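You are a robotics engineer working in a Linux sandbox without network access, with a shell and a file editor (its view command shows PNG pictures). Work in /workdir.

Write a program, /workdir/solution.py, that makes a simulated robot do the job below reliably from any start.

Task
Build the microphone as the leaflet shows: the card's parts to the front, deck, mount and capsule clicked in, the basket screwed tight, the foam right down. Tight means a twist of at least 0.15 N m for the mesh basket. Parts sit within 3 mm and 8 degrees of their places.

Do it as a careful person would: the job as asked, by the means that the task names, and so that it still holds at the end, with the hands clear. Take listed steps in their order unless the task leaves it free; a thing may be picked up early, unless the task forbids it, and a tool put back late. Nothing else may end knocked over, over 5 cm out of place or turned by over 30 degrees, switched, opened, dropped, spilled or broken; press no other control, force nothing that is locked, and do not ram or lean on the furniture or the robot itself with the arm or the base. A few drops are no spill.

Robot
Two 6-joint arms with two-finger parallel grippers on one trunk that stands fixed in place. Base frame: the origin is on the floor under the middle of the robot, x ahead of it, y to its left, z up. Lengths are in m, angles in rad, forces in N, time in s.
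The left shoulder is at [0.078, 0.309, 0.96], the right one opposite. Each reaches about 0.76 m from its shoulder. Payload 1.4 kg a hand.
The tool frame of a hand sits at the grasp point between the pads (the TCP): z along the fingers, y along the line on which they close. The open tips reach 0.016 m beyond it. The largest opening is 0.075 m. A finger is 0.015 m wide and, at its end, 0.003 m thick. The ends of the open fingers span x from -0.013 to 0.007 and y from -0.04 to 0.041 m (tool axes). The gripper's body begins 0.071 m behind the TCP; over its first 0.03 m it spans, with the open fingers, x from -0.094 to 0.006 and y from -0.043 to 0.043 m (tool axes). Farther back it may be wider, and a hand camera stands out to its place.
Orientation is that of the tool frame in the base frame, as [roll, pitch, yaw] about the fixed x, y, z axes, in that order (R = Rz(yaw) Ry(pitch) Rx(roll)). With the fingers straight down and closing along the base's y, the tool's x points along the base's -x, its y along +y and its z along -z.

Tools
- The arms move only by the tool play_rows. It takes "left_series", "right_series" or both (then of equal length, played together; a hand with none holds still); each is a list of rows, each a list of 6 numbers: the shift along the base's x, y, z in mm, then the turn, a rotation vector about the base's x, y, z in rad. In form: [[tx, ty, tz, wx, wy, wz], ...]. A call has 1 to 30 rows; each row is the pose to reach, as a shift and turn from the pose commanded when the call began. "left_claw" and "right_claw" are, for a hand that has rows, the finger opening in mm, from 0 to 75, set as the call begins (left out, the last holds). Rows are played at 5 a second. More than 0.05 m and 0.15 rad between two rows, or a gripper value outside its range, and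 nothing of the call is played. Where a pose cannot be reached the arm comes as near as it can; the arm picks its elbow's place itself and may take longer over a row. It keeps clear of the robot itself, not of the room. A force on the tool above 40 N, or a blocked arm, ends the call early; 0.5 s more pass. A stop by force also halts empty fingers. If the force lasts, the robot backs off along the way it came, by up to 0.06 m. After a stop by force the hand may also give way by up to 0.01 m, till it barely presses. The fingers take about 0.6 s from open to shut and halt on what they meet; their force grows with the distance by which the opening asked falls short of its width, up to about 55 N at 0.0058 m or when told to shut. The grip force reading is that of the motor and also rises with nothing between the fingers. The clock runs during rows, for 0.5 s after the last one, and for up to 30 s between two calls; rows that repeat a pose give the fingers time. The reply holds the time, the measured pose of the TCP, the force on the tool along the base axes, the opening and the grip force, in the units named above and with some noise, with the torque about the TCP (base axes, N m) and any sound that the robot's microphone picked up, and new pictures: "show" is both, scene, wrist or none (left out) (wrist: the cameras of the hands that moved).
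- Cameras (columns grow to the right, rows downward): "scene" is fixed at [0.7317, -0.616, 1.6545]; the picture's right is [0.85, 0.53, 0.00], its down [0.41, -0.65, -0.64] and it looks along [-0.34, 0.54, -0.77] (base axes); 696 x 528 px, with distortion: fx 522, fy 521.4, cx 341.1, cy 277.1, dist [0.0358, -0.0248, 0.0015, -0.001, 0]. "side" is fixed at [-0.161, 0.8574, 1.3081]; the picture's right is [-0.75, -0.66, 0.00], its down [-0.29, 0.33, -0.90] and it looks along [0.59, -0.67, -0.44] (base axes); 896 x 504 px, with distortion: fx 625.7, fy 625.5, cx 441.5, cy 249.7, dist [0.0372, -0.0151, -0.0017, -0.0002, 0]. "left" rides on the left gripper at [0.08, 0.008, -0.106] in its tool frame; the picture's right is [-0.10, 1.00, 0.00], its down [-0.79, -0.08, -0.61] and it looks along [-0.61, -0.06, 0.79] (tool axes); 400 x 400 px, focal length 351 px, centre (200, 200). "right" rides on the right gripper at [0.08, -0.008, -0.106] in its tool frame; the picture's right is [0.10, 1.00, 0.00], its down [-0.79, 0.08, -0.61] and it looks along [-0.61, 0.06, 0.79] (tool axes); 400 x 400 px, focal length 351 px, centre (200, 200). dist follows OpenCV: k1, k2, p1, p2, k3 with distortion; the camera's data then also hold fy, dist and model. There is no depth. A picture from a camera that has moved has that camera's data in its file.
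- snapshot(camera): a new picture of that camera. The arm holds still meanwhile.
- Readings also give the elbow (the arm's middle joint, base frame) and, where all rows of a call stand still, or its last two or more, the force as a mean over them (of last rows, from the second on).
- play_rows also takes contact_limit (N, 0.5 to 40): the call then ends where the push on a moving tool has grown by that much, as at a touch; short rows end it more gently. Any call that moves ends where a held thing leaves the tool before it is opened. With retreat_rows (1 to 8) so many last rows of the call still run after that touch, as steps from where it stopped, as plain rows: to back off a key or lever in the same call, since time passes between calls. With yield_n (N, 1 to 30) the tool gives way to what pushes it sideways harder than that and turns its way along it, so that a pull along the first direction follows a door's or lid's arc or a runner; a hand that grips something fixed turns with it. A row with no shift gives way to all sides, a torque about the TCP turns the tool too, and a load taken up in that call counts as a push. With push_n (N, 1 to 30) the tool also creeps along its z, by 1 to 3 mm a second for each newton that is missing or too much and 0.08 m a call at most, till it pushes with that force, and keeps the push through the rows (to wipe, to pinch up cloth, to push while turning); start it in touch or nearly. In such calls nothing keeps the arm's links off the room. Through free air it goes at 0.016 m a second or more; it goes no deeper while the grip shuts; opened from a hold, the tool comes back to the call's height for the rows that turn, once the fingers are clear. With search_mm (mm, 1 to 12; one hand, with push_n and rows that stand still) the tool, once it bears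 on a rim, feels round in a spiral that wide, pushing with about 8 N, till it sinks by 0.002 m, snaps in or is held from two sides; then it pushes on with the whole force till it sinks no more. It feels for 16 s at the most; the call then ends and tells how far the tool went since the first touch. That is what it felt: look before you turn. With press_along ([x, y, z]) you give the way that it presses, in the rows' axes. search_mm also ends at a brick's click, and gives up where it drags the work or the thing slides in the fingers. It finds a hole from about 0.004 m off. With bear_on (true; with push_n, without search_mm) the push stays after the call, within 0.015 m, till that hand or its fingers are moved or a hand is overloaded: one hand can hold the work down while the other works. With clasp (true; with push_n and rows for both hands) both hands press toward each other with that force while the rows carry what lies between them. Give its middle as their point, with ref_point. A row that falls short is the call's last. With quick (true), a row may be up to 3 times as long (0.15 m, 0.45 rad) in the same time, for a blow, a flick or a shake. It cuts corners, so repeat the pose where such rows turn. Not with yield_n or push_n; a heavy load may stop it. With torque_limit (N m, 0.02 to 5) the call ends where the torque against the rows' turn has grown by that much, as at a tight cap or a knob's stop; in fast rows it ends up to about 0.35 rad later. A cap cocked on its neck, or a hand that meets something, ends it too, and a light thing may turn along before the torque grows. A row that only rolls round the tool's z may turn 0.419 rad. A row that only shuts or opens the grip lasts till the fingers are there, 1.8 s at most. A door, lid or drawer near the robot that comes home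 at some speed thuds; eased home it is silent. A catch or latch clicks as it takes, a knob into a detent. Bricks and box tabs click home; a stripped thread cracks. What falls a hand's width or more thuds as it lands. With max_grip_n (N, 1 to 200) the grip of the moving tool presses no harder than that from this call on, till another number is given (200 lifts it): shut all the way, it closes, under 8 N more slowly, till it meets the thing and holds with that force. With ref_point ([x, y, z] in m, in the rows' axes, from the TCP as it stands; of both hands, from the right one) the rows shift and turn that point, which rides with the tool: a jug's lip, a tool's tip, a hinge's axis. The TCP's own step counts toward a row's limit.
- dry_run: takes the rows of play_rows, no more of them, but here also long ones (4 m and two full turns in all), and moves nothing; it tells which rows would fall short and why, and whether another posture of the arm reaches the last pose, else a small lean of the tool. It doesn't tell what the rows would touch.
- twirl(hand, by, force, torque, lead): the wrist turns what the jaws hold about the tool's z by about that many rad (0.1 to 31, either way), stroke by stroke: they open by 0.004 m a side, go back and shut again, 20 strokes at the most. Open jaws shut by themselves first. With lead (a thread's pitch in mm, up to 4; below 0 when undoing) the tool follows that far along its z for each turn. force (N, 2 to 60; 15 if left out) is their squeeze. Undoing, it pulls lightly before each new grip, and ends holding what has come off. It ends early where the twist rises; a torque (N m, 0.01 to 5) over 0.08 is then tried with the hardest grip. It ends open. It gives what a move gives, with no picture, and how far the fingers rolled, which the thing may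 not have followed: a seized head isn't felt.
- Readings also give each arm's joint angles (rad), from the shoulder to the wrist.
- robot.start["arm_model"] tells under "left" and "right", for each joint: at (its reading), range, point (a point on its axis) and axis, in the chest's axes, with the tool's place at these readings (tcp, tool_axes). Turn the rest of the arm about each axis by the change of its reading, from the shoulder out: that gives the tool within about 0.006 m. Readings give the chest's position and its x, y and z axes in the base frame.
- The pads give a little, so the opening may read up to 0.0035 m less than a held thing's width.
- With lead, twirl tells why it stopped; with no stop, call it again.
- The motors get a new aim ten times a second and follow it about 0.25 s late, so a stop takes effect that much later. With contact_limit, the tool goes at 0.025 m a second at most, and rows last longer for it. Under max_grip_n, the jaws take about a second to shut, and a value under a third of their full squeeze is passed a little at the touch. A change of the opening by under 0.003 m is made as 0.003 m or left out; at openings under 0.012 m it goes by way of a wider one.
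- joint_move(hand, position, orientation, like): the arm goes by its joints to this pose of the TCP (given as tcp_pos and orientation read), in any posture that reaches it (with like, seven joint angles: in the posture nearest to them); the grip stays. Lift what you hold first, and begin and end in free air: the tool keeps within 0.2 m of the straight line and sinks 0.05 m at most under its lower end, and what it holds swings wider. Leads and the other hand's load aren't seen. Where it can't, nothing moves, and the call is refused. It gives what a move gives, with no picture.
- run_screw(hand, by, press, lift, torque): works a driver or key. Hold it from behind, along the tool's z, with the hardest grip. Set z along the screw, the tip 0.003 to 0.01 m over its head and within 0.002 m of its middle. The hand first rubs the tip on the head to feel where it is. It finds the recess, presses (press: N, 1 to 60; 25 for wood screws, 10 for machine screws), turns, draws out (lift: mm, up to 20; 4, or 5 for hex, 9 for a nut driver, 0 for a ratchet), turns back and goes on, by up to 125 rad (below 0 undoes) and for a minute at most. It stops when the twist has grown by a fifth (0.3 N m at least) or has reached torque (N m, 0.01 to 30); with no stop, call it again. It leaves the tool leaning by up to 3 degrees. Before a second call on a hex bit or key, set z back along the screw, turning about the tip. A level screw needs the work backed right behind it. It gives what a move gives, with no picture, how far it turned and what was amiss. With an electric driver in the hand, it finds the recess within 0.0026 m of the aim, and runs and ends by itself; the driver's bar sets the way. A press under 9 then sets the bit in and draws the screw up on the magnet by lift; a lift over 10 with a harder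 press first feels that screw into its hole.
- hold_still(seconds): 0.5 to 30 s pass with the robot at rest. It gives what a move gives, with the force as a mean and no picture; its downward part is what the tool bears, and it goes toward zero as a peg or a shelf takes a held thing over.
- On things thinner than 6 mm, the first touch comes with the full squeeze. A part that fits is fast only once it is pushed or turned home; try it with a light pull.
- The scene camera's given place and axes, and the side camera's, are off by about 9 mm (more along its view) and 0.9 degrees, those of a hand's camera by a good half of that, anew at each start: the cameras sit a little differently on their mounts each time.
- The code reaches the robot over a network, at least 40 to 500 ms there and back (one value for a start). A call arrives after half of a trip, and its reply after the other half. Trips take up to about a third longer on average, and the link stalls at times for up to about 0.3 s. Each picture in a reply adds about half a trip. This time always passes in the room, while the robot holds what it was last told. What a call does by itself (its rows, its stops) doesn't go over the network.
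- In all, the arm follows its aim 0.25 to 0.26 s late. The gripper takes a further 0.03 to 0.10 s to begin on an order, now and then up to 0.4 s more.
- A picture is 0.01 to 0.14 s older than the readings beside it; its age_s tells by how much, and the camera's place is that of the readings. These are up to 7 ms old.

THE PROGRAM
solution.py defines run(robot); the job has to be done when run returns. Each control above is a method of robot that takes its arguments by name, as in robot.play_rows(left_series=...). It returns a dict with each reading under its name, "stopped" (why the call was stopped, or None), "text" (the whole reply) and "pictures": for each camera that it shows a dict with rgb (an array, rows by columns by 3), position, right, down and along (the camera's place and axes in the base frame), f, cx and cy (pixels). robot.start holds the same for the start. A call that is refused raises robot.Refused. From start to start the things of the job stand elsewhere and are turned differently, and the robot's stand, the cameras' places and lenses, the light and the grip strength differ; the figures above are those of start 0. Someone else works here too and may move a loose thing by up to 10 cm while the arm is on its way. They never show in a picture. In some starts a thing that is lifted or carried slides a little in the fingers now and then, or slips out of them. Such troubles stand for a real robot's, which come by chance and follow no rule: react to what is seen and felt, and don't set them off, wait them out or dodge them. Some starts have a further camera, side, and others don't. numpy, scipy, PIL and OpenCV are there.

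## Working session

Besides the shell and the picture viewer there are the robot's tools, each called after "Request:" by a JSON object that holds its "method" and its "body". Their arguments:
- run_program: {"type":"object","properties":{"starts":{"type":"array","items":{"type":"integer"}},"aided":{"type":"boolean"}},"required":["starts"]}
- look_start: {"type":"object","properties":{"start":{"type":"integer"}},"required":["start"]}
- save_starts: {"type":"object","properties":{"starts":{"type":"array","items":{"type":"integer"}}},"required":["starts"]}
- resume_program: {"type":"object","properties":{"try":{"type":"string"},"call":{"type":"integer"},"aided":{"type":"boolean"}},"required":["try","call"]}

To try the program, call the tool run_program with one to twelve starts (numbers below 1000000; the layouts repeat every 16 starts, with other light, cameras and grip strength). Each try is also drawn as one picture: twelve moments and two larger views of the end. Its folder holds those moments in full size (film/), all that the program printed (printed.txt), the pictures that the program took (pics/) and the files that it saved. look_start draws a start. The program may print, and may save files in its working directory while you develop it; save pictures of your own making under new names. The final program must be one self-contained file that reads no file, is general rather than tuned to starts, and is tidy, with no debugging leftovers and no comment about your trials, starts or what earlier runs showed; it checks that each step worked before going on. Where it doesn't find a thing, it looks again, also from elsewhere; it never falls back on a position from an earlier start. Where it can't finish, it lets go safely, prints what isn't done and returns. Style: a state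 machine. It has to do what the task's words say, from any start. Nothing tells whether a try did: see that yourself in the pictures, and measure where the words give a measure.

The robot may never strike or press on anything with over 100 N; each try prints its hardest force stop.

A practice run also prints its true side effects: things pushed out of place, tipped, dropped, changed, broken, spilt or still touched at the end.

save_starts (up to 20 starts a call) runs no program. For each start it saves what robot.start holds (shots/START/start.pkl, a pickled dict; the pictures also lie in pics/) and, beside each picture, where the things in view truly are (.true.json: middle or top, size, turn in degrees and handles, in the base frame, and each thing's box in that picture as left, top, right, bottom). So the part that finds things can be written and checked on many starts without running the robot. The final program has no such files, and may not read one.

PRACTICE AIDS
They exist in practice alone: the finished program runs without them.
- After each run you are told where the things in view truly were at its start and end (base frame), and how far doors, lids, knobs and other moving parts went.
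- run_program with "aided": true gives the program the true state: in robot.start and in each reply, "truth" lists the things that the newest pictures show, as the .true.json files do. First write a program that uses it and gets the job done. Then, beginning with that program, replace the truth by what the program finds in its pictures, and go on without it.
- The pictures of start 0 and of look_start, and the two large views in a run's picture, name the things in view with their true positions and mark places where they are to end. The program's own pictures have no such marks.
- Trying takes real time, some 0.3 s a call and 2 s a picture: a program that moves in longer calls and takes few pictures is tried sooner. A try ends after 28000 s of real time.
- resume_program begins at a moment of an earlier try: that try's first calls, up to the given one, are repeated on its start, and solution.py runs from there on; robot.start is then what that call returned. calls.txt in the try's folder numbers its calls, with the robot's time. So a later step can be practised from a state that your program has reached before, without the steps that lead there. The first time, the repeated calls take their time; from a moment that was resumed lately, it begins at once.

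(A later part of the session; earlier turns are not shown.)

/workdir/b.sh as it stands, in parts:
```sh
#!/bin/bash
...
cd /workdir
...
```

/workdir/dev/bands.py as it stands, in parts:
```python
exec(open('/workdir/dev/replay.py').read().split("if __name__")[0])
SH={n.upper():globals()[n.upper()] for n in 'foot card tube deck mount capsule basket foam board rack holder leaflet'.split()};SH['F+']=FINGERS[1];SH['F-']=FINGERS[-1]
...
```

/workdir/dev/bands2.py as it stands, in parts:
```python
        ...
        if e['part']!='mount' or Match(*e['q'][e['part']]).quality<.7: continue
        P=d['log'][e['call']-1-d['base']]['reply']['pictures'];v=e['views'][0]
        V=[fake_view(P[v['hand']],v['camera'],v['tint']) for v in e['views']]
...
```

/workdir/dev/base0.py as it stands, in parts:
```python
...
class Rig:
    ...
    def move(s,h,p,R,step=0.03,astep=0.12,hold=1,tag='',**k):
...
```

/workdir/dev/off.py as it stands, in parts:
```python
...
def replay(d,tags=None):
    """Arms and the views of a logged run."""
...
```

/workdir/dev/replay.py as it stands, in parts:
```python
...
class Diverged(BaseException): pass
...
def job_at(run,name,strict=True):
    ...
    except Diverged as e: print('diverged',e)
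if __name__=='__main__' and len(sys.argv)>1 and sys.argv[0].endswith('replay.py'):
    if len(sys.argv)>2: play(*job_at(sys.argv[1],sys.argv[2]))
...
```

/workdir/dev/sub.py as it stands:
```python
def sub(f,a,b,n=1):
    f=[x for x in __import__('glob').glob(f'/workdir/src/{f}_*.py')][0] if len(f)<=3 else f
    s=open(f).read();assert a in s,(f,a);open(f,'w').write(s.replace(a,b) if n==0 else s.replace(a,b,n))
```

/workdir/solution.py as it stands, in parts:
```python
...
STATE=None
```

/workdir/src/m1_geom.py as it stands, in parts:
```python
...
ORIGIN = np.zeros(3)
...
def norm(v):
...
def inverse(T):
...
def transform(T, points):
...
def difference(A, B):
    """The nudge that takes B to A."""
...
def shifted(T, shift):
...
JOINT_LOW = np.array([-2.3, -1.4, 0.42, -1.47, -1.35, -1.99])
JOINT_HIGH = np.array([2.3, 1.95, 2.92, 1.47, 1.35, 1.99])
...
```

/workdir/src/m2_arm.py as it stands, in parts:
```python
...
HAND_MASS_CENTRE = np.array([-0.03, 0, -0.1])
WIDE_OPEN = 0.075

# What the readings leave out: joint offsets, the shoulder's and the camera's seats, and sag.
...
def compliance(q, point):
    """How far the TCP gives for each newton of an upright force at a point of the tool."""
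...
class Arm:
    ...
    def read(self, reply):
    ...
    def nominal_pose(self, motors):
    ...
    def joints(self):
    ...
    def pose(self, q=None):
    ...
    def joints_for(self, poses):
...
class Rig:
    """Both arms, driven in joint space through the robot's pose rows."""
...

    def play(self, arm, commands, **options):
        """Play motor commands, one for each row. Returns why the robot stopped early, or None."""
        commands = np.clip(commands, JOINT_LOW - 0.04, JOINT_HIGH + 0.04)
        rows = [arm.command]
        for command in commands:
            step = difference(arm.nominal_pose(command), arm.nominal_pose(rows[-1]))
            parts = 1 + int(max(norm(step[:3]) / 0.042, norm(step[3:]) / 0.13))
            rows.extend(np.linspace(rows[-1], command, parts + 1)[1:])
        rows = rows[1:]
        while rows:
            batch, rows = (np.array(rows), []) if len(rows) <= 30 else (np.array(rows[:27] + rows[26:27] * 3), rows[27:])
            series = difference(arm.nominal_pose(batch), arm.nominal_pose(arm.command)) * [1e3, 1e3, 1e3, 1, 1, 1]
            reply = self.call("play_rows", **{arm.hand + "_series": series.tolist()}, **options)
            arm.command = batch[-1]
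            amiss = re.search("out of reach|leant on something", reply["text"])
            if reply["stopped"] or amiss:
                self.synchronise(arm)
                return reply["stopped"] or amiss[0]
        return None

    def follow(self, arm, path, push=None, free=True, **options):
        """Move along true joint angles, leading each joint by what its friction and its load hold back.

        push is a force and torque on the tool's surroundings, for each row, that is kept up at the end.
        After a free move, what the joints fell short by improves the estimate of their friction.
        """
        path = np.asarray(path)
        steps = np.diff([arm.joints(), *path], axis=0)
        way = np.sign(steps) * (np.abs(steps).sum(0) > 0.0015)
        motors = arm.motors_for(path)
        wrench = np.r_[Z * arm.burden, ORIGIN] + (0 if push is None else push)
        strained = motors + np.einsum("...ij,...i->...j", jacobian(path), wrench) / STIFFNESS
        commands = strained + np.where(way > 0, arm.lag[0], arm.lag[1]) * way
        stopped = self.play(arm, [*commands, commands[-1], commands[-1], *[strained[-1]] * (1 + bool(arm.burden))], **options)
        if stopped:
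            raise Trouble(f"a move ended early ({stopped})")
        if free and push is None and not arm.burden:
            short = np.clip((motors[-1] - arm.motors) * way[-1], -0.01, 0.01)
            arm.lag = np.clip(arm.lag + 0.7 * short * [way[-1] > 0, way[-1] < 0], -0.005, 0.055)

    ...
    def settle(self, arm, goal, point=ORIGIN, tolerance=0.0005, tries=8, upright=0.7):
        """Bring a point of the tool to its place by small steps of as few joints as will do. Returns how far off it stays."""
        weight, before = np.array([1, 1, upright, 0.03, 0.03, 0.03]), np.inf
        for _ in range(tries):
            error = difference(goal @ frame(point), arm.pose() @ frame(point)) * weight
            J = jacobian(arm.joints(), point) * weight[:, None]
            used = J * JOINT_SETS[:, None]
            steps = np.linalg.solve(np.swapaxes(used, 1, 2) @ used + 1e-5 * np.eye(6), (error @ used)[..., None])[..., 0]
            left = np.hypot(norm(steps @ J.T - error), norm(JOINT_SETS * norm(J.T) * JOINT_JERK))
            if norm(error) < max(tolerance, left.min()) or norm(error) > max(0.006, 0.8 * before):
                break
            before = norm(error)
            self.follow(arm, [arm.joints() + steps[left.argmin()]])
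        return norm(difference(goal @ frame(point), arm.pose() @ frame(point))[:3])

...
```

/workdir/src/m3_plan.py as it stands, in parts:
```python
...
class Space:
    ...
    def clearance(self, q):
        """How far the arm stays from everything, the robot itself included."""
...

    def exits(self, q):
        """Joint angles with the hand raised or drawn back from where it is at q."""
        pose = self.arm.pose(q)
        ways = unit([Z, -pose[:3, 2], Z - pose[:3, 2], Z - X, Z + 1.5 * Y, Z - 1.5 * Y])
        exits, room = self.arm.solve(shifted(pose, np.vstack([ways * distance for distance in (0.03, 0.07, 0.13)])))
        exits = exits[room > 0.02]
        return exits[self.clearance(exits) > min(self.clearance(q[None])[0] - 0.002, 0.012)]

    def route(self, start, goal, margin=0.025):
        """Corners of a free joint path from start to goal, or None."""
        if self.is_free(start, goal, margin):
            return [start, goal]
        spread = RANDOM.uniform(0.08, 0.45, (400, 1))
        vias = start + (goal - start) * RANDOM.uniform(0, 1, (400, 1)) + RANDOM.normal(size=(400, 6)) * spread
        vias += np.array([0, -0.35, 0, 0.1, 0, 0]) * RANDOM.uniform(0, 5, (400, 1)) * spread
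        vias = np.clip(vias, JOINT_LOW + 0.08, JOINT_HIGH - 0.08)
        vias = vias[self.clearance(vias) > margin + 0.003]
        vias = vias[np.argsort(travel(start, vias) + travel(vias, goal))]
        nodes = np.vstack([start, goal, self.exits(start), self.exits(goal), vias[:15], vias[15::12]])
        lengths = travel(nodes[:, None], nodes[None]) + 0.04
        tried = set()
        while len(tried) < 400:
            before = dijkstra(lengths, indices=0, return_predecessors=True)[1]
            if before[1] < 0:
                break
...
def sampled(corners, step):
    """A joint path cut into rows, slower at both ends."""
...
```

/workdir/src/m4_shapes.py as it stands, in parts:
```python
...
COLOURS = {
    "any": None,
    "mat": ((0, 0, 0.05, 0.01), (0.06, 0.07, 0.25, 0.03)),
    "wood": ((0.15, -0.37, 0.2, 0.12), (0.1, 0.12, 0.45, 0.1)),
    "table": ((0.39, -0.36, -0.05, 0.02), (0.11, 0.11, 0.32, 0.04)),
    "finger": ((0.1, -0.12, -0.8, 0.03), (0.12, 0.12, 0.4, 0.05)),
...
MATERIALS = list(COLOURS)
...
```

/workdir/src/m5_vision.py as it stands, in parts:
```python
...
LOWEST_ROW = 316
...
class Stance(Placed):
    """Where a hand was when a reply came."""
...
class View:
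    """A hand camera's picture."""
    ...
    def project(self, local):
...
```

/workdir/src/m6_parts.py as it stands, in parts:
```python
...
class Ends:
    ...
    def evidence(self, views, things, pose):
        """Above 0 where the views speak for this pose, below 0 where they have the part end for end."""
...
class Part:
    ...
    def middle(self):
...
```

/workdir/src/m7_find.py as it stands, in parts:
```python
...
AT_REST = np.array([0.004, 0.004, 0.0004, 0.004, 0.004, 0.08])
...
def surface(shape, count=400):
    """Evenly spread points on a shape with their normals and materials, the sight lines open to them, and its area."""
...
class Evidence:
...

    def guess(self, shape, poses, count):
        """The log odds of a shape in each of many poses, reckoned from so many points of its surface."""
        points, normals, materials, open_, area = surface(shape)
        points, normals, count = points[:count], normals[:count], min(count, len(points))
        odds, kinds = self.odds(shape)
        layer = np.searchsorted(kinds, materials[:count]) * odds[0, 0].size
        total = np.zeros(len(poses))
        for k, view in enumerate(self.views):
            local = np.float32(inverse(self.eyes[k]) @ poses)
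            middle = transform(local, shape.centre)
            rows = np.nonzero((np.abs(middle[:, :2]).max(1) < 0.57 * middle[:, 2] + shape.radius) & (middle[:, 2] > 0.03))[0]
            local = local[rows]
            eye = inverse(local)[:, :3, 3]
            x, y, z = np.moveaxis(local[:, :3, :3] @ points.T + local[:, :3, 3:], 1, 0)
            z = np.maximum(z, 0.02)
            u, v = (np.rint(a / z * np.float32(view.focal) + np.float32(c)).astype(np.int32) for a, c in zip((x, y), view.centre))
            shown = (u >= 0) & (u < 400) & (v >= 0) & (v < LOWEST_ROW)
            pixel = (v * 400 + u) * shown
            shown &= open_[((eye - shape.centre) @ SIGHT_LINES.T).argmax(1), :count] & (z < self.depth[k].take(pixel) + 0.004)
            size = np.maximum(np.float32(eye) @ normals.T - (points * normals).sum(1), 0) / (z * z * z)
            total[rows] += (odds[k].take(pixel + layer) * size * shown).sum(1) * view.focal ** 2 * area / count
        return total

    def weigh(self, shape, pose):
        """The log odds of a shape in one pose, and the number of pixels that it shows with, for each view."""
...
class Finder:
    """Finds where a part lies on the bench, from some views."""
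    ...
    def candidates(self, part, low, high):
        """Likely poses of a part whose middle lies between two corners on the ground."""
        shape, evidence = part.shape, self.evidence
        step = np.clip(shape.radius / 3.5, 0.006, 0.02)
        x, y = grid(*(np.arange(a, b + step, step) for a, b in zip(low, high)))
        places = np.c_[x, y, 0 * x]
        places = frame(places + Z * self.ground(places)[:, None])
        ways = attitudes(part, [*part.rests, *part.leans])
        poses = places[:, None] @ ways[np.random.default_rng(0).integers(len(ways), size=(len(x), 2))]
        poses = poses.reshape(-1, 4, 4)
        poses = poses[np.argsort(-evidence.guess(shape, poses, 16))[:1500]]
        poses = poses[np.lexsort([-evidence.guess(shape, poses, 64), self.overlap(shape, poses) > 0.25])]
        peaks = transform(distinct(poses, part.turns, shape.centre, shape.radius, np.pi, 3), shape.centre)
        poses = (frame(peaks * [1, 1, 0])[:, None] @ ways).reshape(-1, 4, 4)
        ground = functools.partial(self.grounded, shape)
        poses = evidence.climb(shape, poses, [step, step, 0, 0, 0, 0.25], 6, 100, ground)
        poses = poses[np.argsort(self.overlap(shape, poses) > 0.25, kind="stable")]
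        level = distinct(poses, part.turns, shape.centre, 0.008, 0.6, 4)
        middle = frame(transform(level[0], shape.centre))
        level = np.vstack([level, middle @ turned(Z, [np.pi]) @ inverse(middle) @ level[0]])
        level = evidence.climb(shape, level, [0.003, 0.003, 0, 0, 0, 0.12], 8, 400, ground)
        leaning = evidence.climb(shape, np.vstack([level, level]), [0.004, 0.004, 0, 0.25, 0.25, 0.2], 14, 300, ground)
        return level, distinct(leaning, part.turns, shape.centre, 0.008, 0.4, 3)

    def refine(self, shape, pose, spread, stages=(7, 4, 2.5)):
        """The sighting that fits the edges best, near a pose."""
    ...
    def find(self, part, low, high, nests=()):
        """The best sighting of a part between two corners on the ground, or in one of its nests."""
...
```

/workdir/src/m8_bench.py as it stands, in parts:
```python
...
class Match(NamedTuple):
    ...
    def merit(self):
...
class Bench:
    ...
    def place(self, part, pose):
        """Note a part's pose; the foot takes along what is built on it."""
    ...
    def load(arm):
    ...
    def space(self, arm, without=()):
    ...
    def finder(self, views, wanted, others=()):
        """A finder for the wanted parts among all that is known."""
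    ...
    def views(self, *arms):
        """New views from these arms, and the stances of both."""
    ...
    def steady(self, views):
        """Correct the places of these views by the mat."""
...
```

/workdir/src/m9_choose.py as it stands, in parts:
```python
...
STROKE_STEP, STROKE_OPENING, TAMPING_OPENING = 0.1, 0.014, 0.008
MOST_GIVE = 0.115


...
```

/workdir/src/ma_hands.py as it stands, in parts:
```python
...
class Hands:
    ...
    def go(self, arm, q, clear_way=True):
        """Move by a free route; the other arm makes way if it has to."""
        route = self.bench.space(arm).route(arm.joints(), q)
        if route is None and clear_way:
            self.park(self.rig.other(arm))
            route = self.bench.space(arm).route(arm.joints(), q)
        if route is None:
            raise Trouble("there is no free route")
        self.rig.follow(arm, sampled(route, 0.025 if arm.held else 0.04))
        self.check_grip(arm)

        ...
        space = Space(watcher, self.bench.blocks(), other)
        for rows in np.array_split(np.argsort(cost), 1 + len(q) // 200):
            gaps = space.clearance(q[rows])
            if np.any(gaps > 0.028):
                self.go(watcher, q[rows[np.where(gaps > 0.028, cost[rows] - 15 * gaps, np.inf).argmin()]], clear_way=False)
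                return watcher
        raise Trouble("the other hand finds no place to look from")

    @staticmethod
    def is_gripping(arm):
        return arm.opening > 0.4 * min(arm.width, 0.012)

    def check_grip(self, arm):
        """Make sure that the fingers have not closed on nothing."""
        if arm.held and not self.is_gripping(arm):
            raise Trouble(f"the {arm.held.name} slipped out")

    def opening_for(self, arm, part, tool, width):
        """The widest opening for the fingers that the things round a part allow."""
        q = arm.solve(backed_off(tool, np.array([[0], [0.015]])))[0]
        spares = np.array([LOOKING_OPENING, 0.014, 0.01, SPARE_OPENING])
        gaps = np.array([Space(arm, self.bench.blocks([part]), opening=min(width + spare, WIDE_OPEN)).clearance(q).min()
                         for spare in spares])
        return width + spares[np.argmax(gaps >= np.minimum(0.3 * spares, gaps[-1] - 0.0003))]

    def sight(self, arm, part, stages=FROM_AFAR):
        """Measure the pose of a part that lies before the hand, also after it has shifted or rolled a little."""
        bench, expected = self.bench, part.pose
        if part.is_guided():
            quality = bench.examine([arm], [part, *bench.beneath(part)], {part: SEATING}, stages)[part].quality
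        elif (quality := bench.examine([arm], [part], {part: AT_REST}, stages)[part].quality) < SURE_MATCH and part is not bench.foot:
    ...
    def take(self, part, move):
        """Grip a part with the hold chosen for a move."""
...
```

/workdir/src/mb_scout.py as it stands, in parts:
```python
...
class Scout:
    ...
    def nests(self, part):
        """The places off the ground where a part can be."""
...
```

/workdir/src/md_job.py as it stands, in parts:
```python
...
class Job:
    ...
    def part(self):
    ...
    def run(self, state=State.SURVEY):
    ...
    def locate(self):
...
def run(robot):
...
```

View /tmp/m.png

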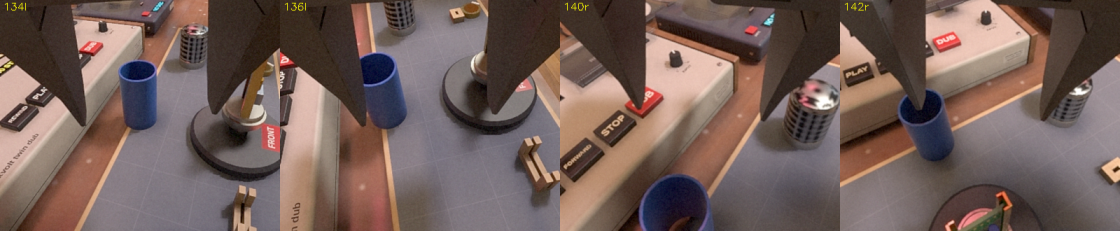

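```bash
cd /workdir && cat > /tmp/a.py <<'EOF'
exec(open('/workdir/dev/replay.py').read().split("if __name__")[0])
np.set_printoptions(precision=0,suppress=True,linewidth=200)
job,st=job_at('049_start67','0115_take',False)
_f=Rig.follow
def f(self,arm,path,*a,**k):
    q0=arm.joints();lag=arm.lag.copy();_f(self,arm,path,*a,**k)
    print(BASE[0]+len(LOG),'want',(path[-1]-q0)*1e3,'got',(arm.joints()-q0)*1e3,'lag',lag[0]*1e3,lag[1]*1e3)
Rig.follow=f
try: job.take()
except BaseException as e: print(repr(e))
print(job.move.arm.joints()*100)
np.set_printoptions(precision=3)
job,st=job_at('049_start67','0129_locate',False)
_r=Finder.refine
def r(self,shape,pose,*a):
    s=_r(self,shape,pose,*a);print('refine',transform(pose,shape.centre),pose[:3,2],'->',transform(s.pose,shape.centre),s[1:],s.merit());return s
Finder.refine=r
_find=Finder.find
def fi(self,part,low,high,nests):
    print(low,high,self.evidence.weigh(part.shape,part.pose),part.pose[:3,3]);_find(self,part,low,high,nests);raise Diverged()
Finder.find=fi
try: job.locate()
except Diverged as e: print(repr(e))
EOF
OMP_NUM_THREADS=1 python3 /tmp/a.py
```

```text
117 want [ 125. -125.  294. -407.   28.  830.] got [ 129. -113.  298. -408.   24.  826.] lag [11. 19. 10. 12. 17. 17.] [11. 25. 23. 16. 21. 17.]
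120 want [   4.   22.   63. -104.   13.   35.] got [  4.  11.  54. -97.  12.  40.] lag [ 9. 19.  7. 12. 19. 20.] [11. 32. 23. 15. 21. 17.]
121 want [ 0. 19.  0.  0.  0.  0.] got [ 0. 13.  4. -3. -0. -0.] lag [ 9. 26. 13. 12. 20. 17.] [11. 32. 23. 19. 21. 17.]
122 want [ 0.  4.  0.  0.  0. -5.] got [-1. 12. -2.  3.  1. -1.] lag [ 9. 31. 13. 12. 20. 17.] [11. 32. 23. 19. 21. 17.]
123 want [  0.  -6.   0.   0.  -6. -12.] got [ -2.  -1.   2.  -2.  -8. -14.] lag [ 9. 26. 13. 12. 20. 17.] [11. 32. 23. 19. 21. 20.]
124 want [ 0.  0. -7.  0.  0. 17.] got [ -0.   0. -28.  -0.   0.  13.] lag [ 9. 26. 13. 12. 20. 17.] [11. 35. 23. 19. 20. 19.]
126 want [ -7. -49. -71. 121.  -2.  -7.] got [ -8. -35. -71. 117.  -7. -11.] lag [ 9. 26. 13. 12. 20. 20.] [11. 35. 16. 19. 20. 19.]
Trouble('the fingers do not get round the tube')
[ 57.  81. 105.  97. -16. -39.]
142 want [-901.309 -919.117 1188.337  -37.87   146.265   53.674] got [-906.634 -934.894 1190.819  -46.281  146.651   52.425] lag [ 9.375 25.893 13.313 15.519 19.897 20.416] [ 9.742 41.997 13.576 19.378 14.219 17.278]
144 want [-928.698  697.594 -403.698 -371.572  -11.05  1212.53 ] got [-814.254  727.338 -548.545 -275.694  113.214  305.948] lag [ 8.369 31.553 17.049 12.883 17.082 11.543] [ 4.235 19.703 29.394  9.974 19.616 14.394]
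146 want [ -32.033  172.201 -251.838   37.68  -132.177   30.627] got [-135.774  215.724 -282.802  189.485 -164.228  411.031] lag [ 8.369 24.553 17.049 12.883 17.082 18.543] [11.235 19.703 22.394 16.974 26.616 14.394]
Diverged(138)
```

```bash
cd /workdir && cat > dev/refind.py <<'EOF'
"""usage: refind.py RUN STATE a b PART: runs the finder on the pictures of calls a..b"""
exec(open('/workdir/dev/replay.py').read().split("if __name__")[0])
np.set_printoptions(precision=3,suppress=True,linewidth=200)
job,st=job_at(sys.argv[1],sys.argv[2],False);d=job.robot.d;b=job.bench;views=[]
for i in range(int(sys.argv[3]),int(sys.argv[4])+1):
    r=d['log'][i-1-d['base']]['reply']
    for a in job.rig.arms.values(): a.read(r)
    for h,p in (r.get('pictures') or {}).items(): views.append(View(Stance(job.rig.arms[h]),p,b.tint[h]))
b.steady(views);part=next(p for p in b.parts if p.name==sys.argv[5]);place=part.middle()
_r=Finder.refine
def r(self,shape,pose,*a):
    s=_r(self,shape,pose,*a);print('refine',transform(pose,shape.centre),pose[:3,2],'->',transform(s.pose,shape.centre),np.array(s[1:]),round(s.merit()));return s
Finder.refine=r
f=b.finder(views,[part]);print('at last pose',place,f.evidence.weigh(part.shape,part.pose));f.refine(part.shape,part.pose,AT_REST)
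s=f.find(part,place[:2]-.14,place[:2]+.14,job.scout.nests(part));print(transform(s.pose,part.shape.centre),s[1:])
EOF
OMP_NUM_THREADS=1 python3 dev/refind.py 049_start67 0129_locate 130 142 tube
```

```text
at last pose [ 0.485 -0.013  0.808] [[2987.851 2458.054 2383.98  -575.646]
 [4752.    5600.    7264.    5424.   ]]
refine [ 0.485 -0.013  0.808] [0.003 0.001 1.   ] -> [ 0.485 -0.013  0.808] [ 7808.545 23068.        0.937] 13360
refine [0.634 0.136 0.8  ] [0. 0. 1.] -> [0.634 0.136 0.8  ] [0. 0. 0.] 0
refine [0.639 0.153 0.783] [ 0.284 -0.959  0.   ] -> [0.639 0.153 0.783] [0. 0. 0.] 0
refine [0.634 0.136 0.783] [ 0.5   -0.866  0.   ] -> [0.634 0.136 0.783] [0. 0. 0.] 0
refine [0.634 0.136 0.8  ] [0. 0. 1.] -> [0.634 0.136 0.8  ] [0. 0. 0.] 0
refine [0.634 0.141 0.783] [0.895 0.447 0.   ] -> [0.633 0.142 0.783] [-232.561  580.       0.2  ] 16
refine [ 0.361 -0.013  0.919] [ 0.001 -0.001  1.   ] -> [ 0.361 -0.013  0.919] [-10167.382  27482.         0.034] 52
refine [ 0.361 -0.013  0.927] [ 0.001 -0.001  1.   ] -> [ 0.36  -0.013  0.926] [-11378.34   31301.         0.082] 219
refine [ 0.361 -0.013  0.923] [ 0.001 -0.001  1.   ] -> [ 0.36  -0.013  0.923] [-10106.728  29320.         0.038] 64
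refine [ 0.361 -0.013  0.909] [ 0.001 -0.001  1.   ] -> [ 0.36  -0.013  0.909] [-10317.138  23498.         0.04 ] 56
refine [ 0.361 -0.013  0.915] [ 0.001 -0.001  1.   ] -> [ 0.361 -0.013  0.915] [-10230.957  25759.         0.03 ] 39
refine [0.634 0.136 0.8  ] [0. 0. 1.] -> [0.634 0.136 0.8  ] [0. 0. 0.] 0
refine [0.639 0.153 0.783] [ 0.284 -0.959  0.   ] -> [0.639 0.153 0.783] [0. 0. 0.] 0
refine [0.634 0.136 0.783] [ 0.5   -0.866  0.   ] -> [0.634 0.136 0.783] [0. 0. 0.] 0
[ 0.36  -0.013  0.926] (np.float64(-11378.34017944336), np.float64(31301.0), np.float64(0.08163265306122448))
```

```bash
cd /workdir && cat > /tmp/a.py <<'EOF'
import sys;sys.argv=['x','049_start67','0129_locate','130','142','tube']
exec(open('/workdir/dev/refind.py').read().split("s=f.find(")[0])
E=f.evidence
for n in (16,64,100,400): print(n,E.guess(part.shape,shifted(part.pose,np.array([[0,0,0],[.006,0,0],[0,.006,0],[-.006,-.006,0]])),n))
print(b.tint, COLOURS['tube'] if 'tube' in COLOURS else COLOURS.keys())
odds,kinds=E.odds(part.shape);print([MATERIALS[k] for k in kinds])
ims=[]
for k,v in enumerate(views):
    ims.append(np.vstack([cv2.rotate(v.rgb[:LOWEST_ROW,:,::-1].copy(),cv2.ROTATE_180)]+[cv2.rotate(np.repeat(np.clip(128+50*odds[k,j],0,255).astype(np.uint8)[...,None],3,2),cv2.ROTATE_180) for j in range(len(kinds))]))
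    px=np.round(v.project(transform(inverse(v.camera.pose()),part.middle()))).astype(int);print(px, v.colours[min(px[1],319),px[0]], v.colours[:LOWEST_ROW].reshape(-1,4).mean(0))
cv2.imwrite('/tmp/m.png',cv2.resize(np.hstack(ims),None,fx=.7,fy=.7,interpolation=cv2.INTER_AREA))
EOF
OMP_NUM_THREADS=1 python3 /tmp/a.py; sed -n '/^COLOURS/,/^}/p' src/m4_shapes.py; grep -n "^TUBE" -A3 src/m4_shapes.py
```

```text
at last pose [ 0.485 -0.013  0.808] [[2987.851 2458.054 2383.98  -575.646]
 [4752.    5600.    7264.    5424.   ]]
refine [ 0.485 -0.013  0.808] [0.003 0.001 1.   ] -> [ 0.485 -0.013  0.808] [ 7808.545 23068.        0.937] 13360
16 [ 6498.551  5715.959 10418.483  4253.121]
64 [ 2017.842 -2524.99   1076.128  3871.127]
100 [ 7431.664 -2482.212   925.663   794.641]
400 [ 6792.439 -1673.012  3394.114   107.07 ]
{'left': array([95.525, 81.137, 83.737]), 'right': array([100.934,  84.851,  85.897])} dict_keys(['any', 'mat', 'wood', 'table', 'finger', 'black', 'hole', 'green', 'blue', 'orange', 'red', 'label', 'brass', 'steel', 'mesh', 'white', 'paper', 'slot', 'yellow'])
['any', 'blue']
[201 192] [-0.269  0.499 -0.829  0.026] [ 0.1   -0.108 -0.266  0.071]
[254 197] [-0.23   0.433 -0.764  0.038] [ 0.081 -0.084 -0.273  0.056]
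[224   5] [ 0.516 -0.181 -1.98   0.071] [ 0.14  -0.118 -0.384  0.062]
[272 148] [-0.37   0.615 -1.132  0.048] [ 0.094 -0.113 -0.312  0.054]
COLOURS = {
    "any": None,
    "mat": ((0, 0, 0.05, 0.01), (0.06, 0.07, 0.25, 0.03)),
    "wood": ((0.15, -0.37, 0.2, 0.12), (0.1, 0.12, 0.45, 0.1)),
    "table": ((0.39, -0.36, -0.05, 0.02), (0.11, 0.11, 0.32, 0.04)),
    "finger": ((0.1, -0.12, -0.8, 0.03), (0.12, 0.12, 0.4, 0.05)),
    "black": ((0.1, 0.01, -0.7, 0.04), (0.12, 0.08, 0.45, 0.07)),
    "hole": ((0.18, 0, -1.7, 0.22), (0.16, 0.1, 0.45, 0.12)),
    "green": ((-0.55, -0.53, -0.25, 0.04), (0.27, 0.15, 0.4, 0.06)),
    "blue": ((-0.44, 0.64, -0.27, 0.03), (0.2, 0.16, 0.38, 0.05)),
    "orange": ((0.57, -0.97, -0.1, 0.07), (0.14, 0.27, 0.35, 0.07)),
    "red": ((0.9, -0.07, -0.2, 0.02), (0.35, 0.1, 0.5, 0.04)),
    "label": ((0.85, -0.08, 0, 0.11), (0.5, 0.12, 0.45, 0.07)),
    "brass": ((0.36, -0.8, -0.35, 0.1), (0.24, 0.4, 0.45, 0.09)),
    "steel": ((0.08, -0.07, -0.17, 0.12), (0.17, 0.11, 0.5, 0.09)),
    "mesh": ((0.09, -0.06, -0.38, 0.2), (0.18, 0.1, 0.5, 0.1)),
    "white": ((0, -0.1, 0.55, 0.18), (0.13, 0.1, 0.4, 0.09)),
    "paper": ((0.04, -0.14, 0.35, 0.04), (0.11, 0.1, 0.5, 0.07)),
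    "slot": ((0.8, -1.15, -0.55, 0.3), (0.2, 0.3, 0.35, 0.08)),
    "yellow": ((0.19, -1.0, -0.2, 0.12), (0.14, 0.35, 0.4, 0.08)),
}
138:TUBE = Shape(drum("blue", 22.9, 0, 79.7), drum("any", 20.8, -0.05, 1), drum("any", 20.8, 78.7, 79.75))
139-DECK = Shape(drum("black", 19.4, 0, 6), drum("steel", 22.8, 6, 15.2), drum("brass", 19.6, 15.2, 21.6),
140-             drum("black", 11.4, 20.6, 21.63), cuboid("hole", 8.4, 5.9, (20.6, 21.66)))
141-MOUNT = Shape(Solid("orange", np.array([(a * (8 - cut), b * (5.5 - cut), z) for a in (-1, 1) for b in (-1, 1)
```

View /tmp/m.png

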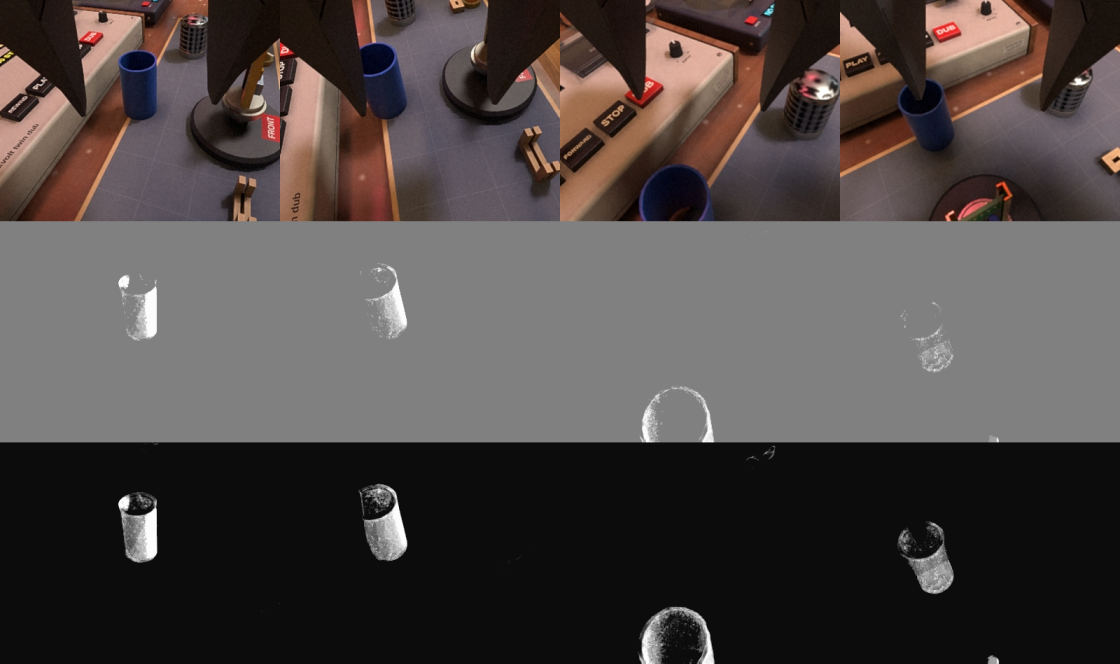

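```bash
cd /workdir && cat dev/findall.py && python3 - <<'EOF'
exec(open('dev/sub.py').read())
sub('m7','''    def guess(self, shape, poses, count):
        """The log odds of a shape in each of many poses, reckoned from so many points of its surface."""''','''    def guess(self, shape, poses, count, leniency=0):
        """The log odds of a shape in many poses, reckoned from so many points of its surface; each pixel gains the leniency."""''')
sub('m7','total[rows] += (odds[k].take(pixel + layer) * size * shown)','total[rows] += ((odds[k].take(pixel + layer) + leniency) * size * shown)')
sub('m7','evidence.guess(shape, poses, 16))','evidence.guess(shape, poses, 16, 0.7))')
sub('m7','evidence.guess(shape, poses, 64)','evidence.guess(shape, poses, 64, 0.7)')
sub('m2','''        weight, before = np.array([1, 1, upright, 0.03, 0.03, 0.03]), np.inf
''','''        weight, before, setbacks = np.array([1, 1, upright, 0.03, 0.03, 0.03]), np.inf, 0
''')
sub('m2','''            if norm(error) < max(tolerance, left.min()) or norm(error) > max(0.006, 0.8 * before):
''','''            setbacks += norm(error) > max(0.006, 0.8 * before)
            if norm(error) < max(tolerance, left.min()) or setbacks > 1:
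''')
EOF
OMP_NUM_THREADS=1 python3 dev/refind.py 049_start67 0129_locate 130 142 tube | tail -1
(OMP_NUM_THREADS=1 python3 dev/findall.py 0 > /tmp/f0.txt 2>&1 &) ; OMP_NUM_THREADS=1 timeout 560 python3 dev/findall.py 1 > /tmp/f1.txt 2>&1; sleep 15; cat /tmp/f0.txt /tmp/f1.txt | cut -c1-200
```

```text
"""the survey's finder on all cached surveys; prints what is doubtful or off"""
exec(open('/workdir/dev/leaf.py').read())
NAME=dict(zip(SHAPES.values(),SHAPES))
def test(run):
    c,V,F=finder(run);B=c['board'];s=F.find_leaflet(B);F.accept(LEAFLET,s.pose);out=[];low=[]
    for p in sorted(kit(),key=lambda p:SEARCH_ORDER.index(p.name)):
        s=F.find(p,*transform(B,SEARCHED)[:,:2],np.array([B@n for n in p.nests]));t=c['T'].get(NAME[p.shape])
        d=norm(transform(s.pose,p.shape.centre)-transform(c['fix'],np.array(t['centre'])))*1e3 if t else -1
        if s.is_sure(): F.accept(p.shape,s.pose)
        if d>6.5 or not s.is_sure() or s.agreement<.68: out.append(f"{p.name}{'' if s.is_sure() else '?'} {d:.0f}mm a{s.agreement:.2f} o{s.odds/max(s.size,1):.2f} n{s.size:.0f}")
    print(run[1:],*out,sep=' | ',flush=True)
if __name__=='__main__' and sys.argv[0].endswith('findall.py'):
    for run in ALL[int(sys.argv[1])::2]: test(run)
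[ 0.485 -0.013  0.808] (np.float64(7693.653991699219), np.float64(22992.0), np.float64(0.9398230088495575))
09_start0
09_start2
09_start4
09_start6
10_start24
10_start26
10_start28
10_start30
30_start2
30_start4
38_start2
38_start4
43_start0
43_start6
44_start33
44_start39_34 | basket 7mm a0.72 o1.36 n26745
44_start46
44_start5
09_start1
09_start3
09_start5
09_start7
10_start25
10_start27
10_start29
10_start31
30_start3
30_start8
38_start3
38_start8
43_start5
43_start8
44_start39
44_start45
44_start47
```

```bash
cd /workdir && cat > /tmp/a.py <<'EOF'
exec(open('/workdir/dev/replay.py').read().split("if __name__")[0])
for f in sorted(glob.glob('/workdir/runs/04[34589]*/c*_set_down.state')):
    s=pickle.load(open(f,'rb'));run=f.split('/')[-2]
    if s['to_do'][0]!=0 or not os.path.exists(f'/workdir/runs/{run}/log.pkl'): continue
    job,st=job_at(run,f.split('/')[-1][1:-6],False);arm=job.move.arm
    q=arm.joints_for(shifted(job.move.goal@inverse(arm.grip),Z*.025));route=job.bench.space(arm).route(arm.joints(),q)
    P=sampled(route,.025);lead=compliance(P,ORIGIN)*13.3e3
    print(run[:3]+run[9:],len(route),len(P),f'{lead[0]:.0f} {lead.max():.0f} {lead[-1]:.0f} turn{norm(difference(arm.pose(q),arm.pose())[3:]):.1f}',end=' | ')
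EOF
OMP_NUM_THREADS=1 python3 /tmp/a.py
```

```text
0430 3 14 39 41 41 turn1.5 | 0435 3 36 76 76 67 turn2.4 | 0435 3 16 72 72 72 turn1.3 | 0436 2 5 41 43 43 turn0.4 | 0438 2 18 30 40 40 turn2.0 | 0438 2 7 32 33 33 turn0.8 | 04433 3 25 56 79 75 turn1.8 | 04439 4 38 77 91 90 turn1.9 | 04439 3 7 59 66 61 turn0.3 | 04445 3 20 50 50 50 turn1.6 | 04446 2 4 33 34 34 turn0.4 | 04447 3 21 57 58 55 turn1.2 | 0445 4 29 66 66 58 turn2.4 | 0445 3 15 71 73 72 turn1.3 | 04548 2 13 39 40 40 turn1.5 | 04555 4 39 75 104 88 turn1.9 | 04555 3 9 57 61 58 turn0.2 | 04557 3 20 62 67 67 turn1.9 | 04558 3 18 45 53 53 turn1.7 | 04559 2 7 60 60 57 turn0.3 | 04560 2 20 83 83 71 turn0.5 | 04865 3 23 55 74 74 turn1.8 | 04871 4 41 76 103 87 turn1.9 | 04871 3 12 70 97 91 turn0.9 | 04871 3 13 71 74 72 turn0.2 | 04873 3 20 63 82 65 turn1.9 | 04876 2 20 85 85 72 turn0.5 | 04876 2 11 62 62 59 turn0.3 | 04876 2 7 59 59 57 turn0.0 | 04877 3 20 50 50 50 turn1.6 | 04879 3 20 57 58 54 turn1.2 | 04965 3 22 56 73 73 turn1.8 | 04966 2 12 59 59 46 turn1.0 | 04966 2 9 41 43 43 turn1.1 | 04967 3 26 49 69 60 turn2.1 | 04968 2 14 32 32 32 turn1.7 | 04971 3 43 78 147 88 turn1.9 | 04971 3 20 73 82 82 turn1.6 | 04971 3 36 76 102 87 turn1.5 | 04971 2 6 74 90 90 turn0.3 | 04974 3 19 45 54 53 turn1.7 | 
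```

```bash
cd /workdir && python3 - <<'EOF'
exec(open('dev/sub.py').read())
s=open('src/m2_arm.py').read()
a=s.index('    def play(self, arm, commands, **options):');b=s.index('            series = difference(')
s=s[:a]+'''    @staticmethod
    def rows_for(arm, commands):
        """Motor commands, with as many more between them as the robot's limit on a row asks for."""
        rows = [arm.command]
        for command in np.clip(commands, JOINT_LOW - 0.04, JOINT_HIGH + 0.04):
            step = difference(arm.nominal_pose(command), arm.nominal_pose(rows[-1]))
            parts = 1 + int(max(norm(step[:3]) / 0.042, norm(step[3:]) / 0.13))
            rows.extend(np.linspace(rows[-1], command, parts + 1)[1:])
        return np.array(rows[1:])

    def play(self, arm, commands, **options):
        """Play motor commands, one for each row. Returns why the robot stopped early, or None."""
        rows = self.rows_for(arm, commands)
        for batch in np.split(rows, range(MOST_ROWS, len(rows), MOST_ROWS)):
'''+s[b:]
open('src/m2_arm.py','w').write(s)
sub('m2','''        stopped = self.play(arm, [*commands, commands[-1], commands[-1], *[strained[-1]] * (1 + bool(arm.burden))], **options)
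        if stopped:
''','''        commands = [*commands, commands[-1], commands[-1], *[strained[-1]] * (1 + bool(arm.burden))]
        if arm.burden and len(path) > 1 and len(self.rows_for(arm, commands)) > MOST_ROWS:
            for half in np.array_split(path, 2):
                self.follow(arm, half)
            return
        if stopped := self.play(arm, commands, **options):
''')
sub('m2','''        After a free move, what the joints fell short by improves the estimate of their friction.
''','''        After a free move, what the joints fell short by improves the estimate of their friction.
        With a burden every call ends at rest, since the robot takes a large lead at its end for a blocked arm.
''')
sub('m2','WIDE_OPEN = 0.075\n','WIDE_OPEN, MOST_ROWS, MOST_GIVE = 0.075, 30, 0.115\n')
sub('m9','MOST_GIVE = 0.115\n','')
sub('m3','''    def exits(self, q):''','''    def is_bearable(self, q):
        """Whether the arm can hold its burden in these postures."""
        return 1.1 * self.arm.burden * compliance(q, ORIGIN) < MOST_GIVE

    def exits(self, q):''')
sub('m3','exits = exits[room > 0.02]','exits = exits[(room > 0.02) & self.is_bearable(exits)]')
sub('m3','vias = vias[self.clearance(vias) > margin + 0.003]','vias = vias[(self.clearance(vias) > margin + 0.003) & self.is_bearable(vias)]')
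sub('ma','sampled(route, 0.025 if arm.held else 0.04)','sampled(route, 0.03 if arm.held else 0.04)')
EOF
./b.sh; OMP_NUM_THREADS=1 python3 /tmp/a.py 2>&1 | tr '|' '\n' | awk '$5>84 || $3>30' | tr '\n' '|'
```

```text
 0435 4 34 76 76 67 turn2.4 | 04439 4 38 77 91 90 turn1.9 | 04555 4 39 75 104 88 turn1.9 | 04871 3 52 76 99 87 turn1.9 | 04871 3 12 70 97 91 turn0.9 | 04876 2 20 85 85 72 turn0.5 | 04971 4 48 77 101 88 turn1.9 | 04971 3 36 76 102 87 turn1.5 | 04971 2 6 74 90 90 turn0.3 |
```

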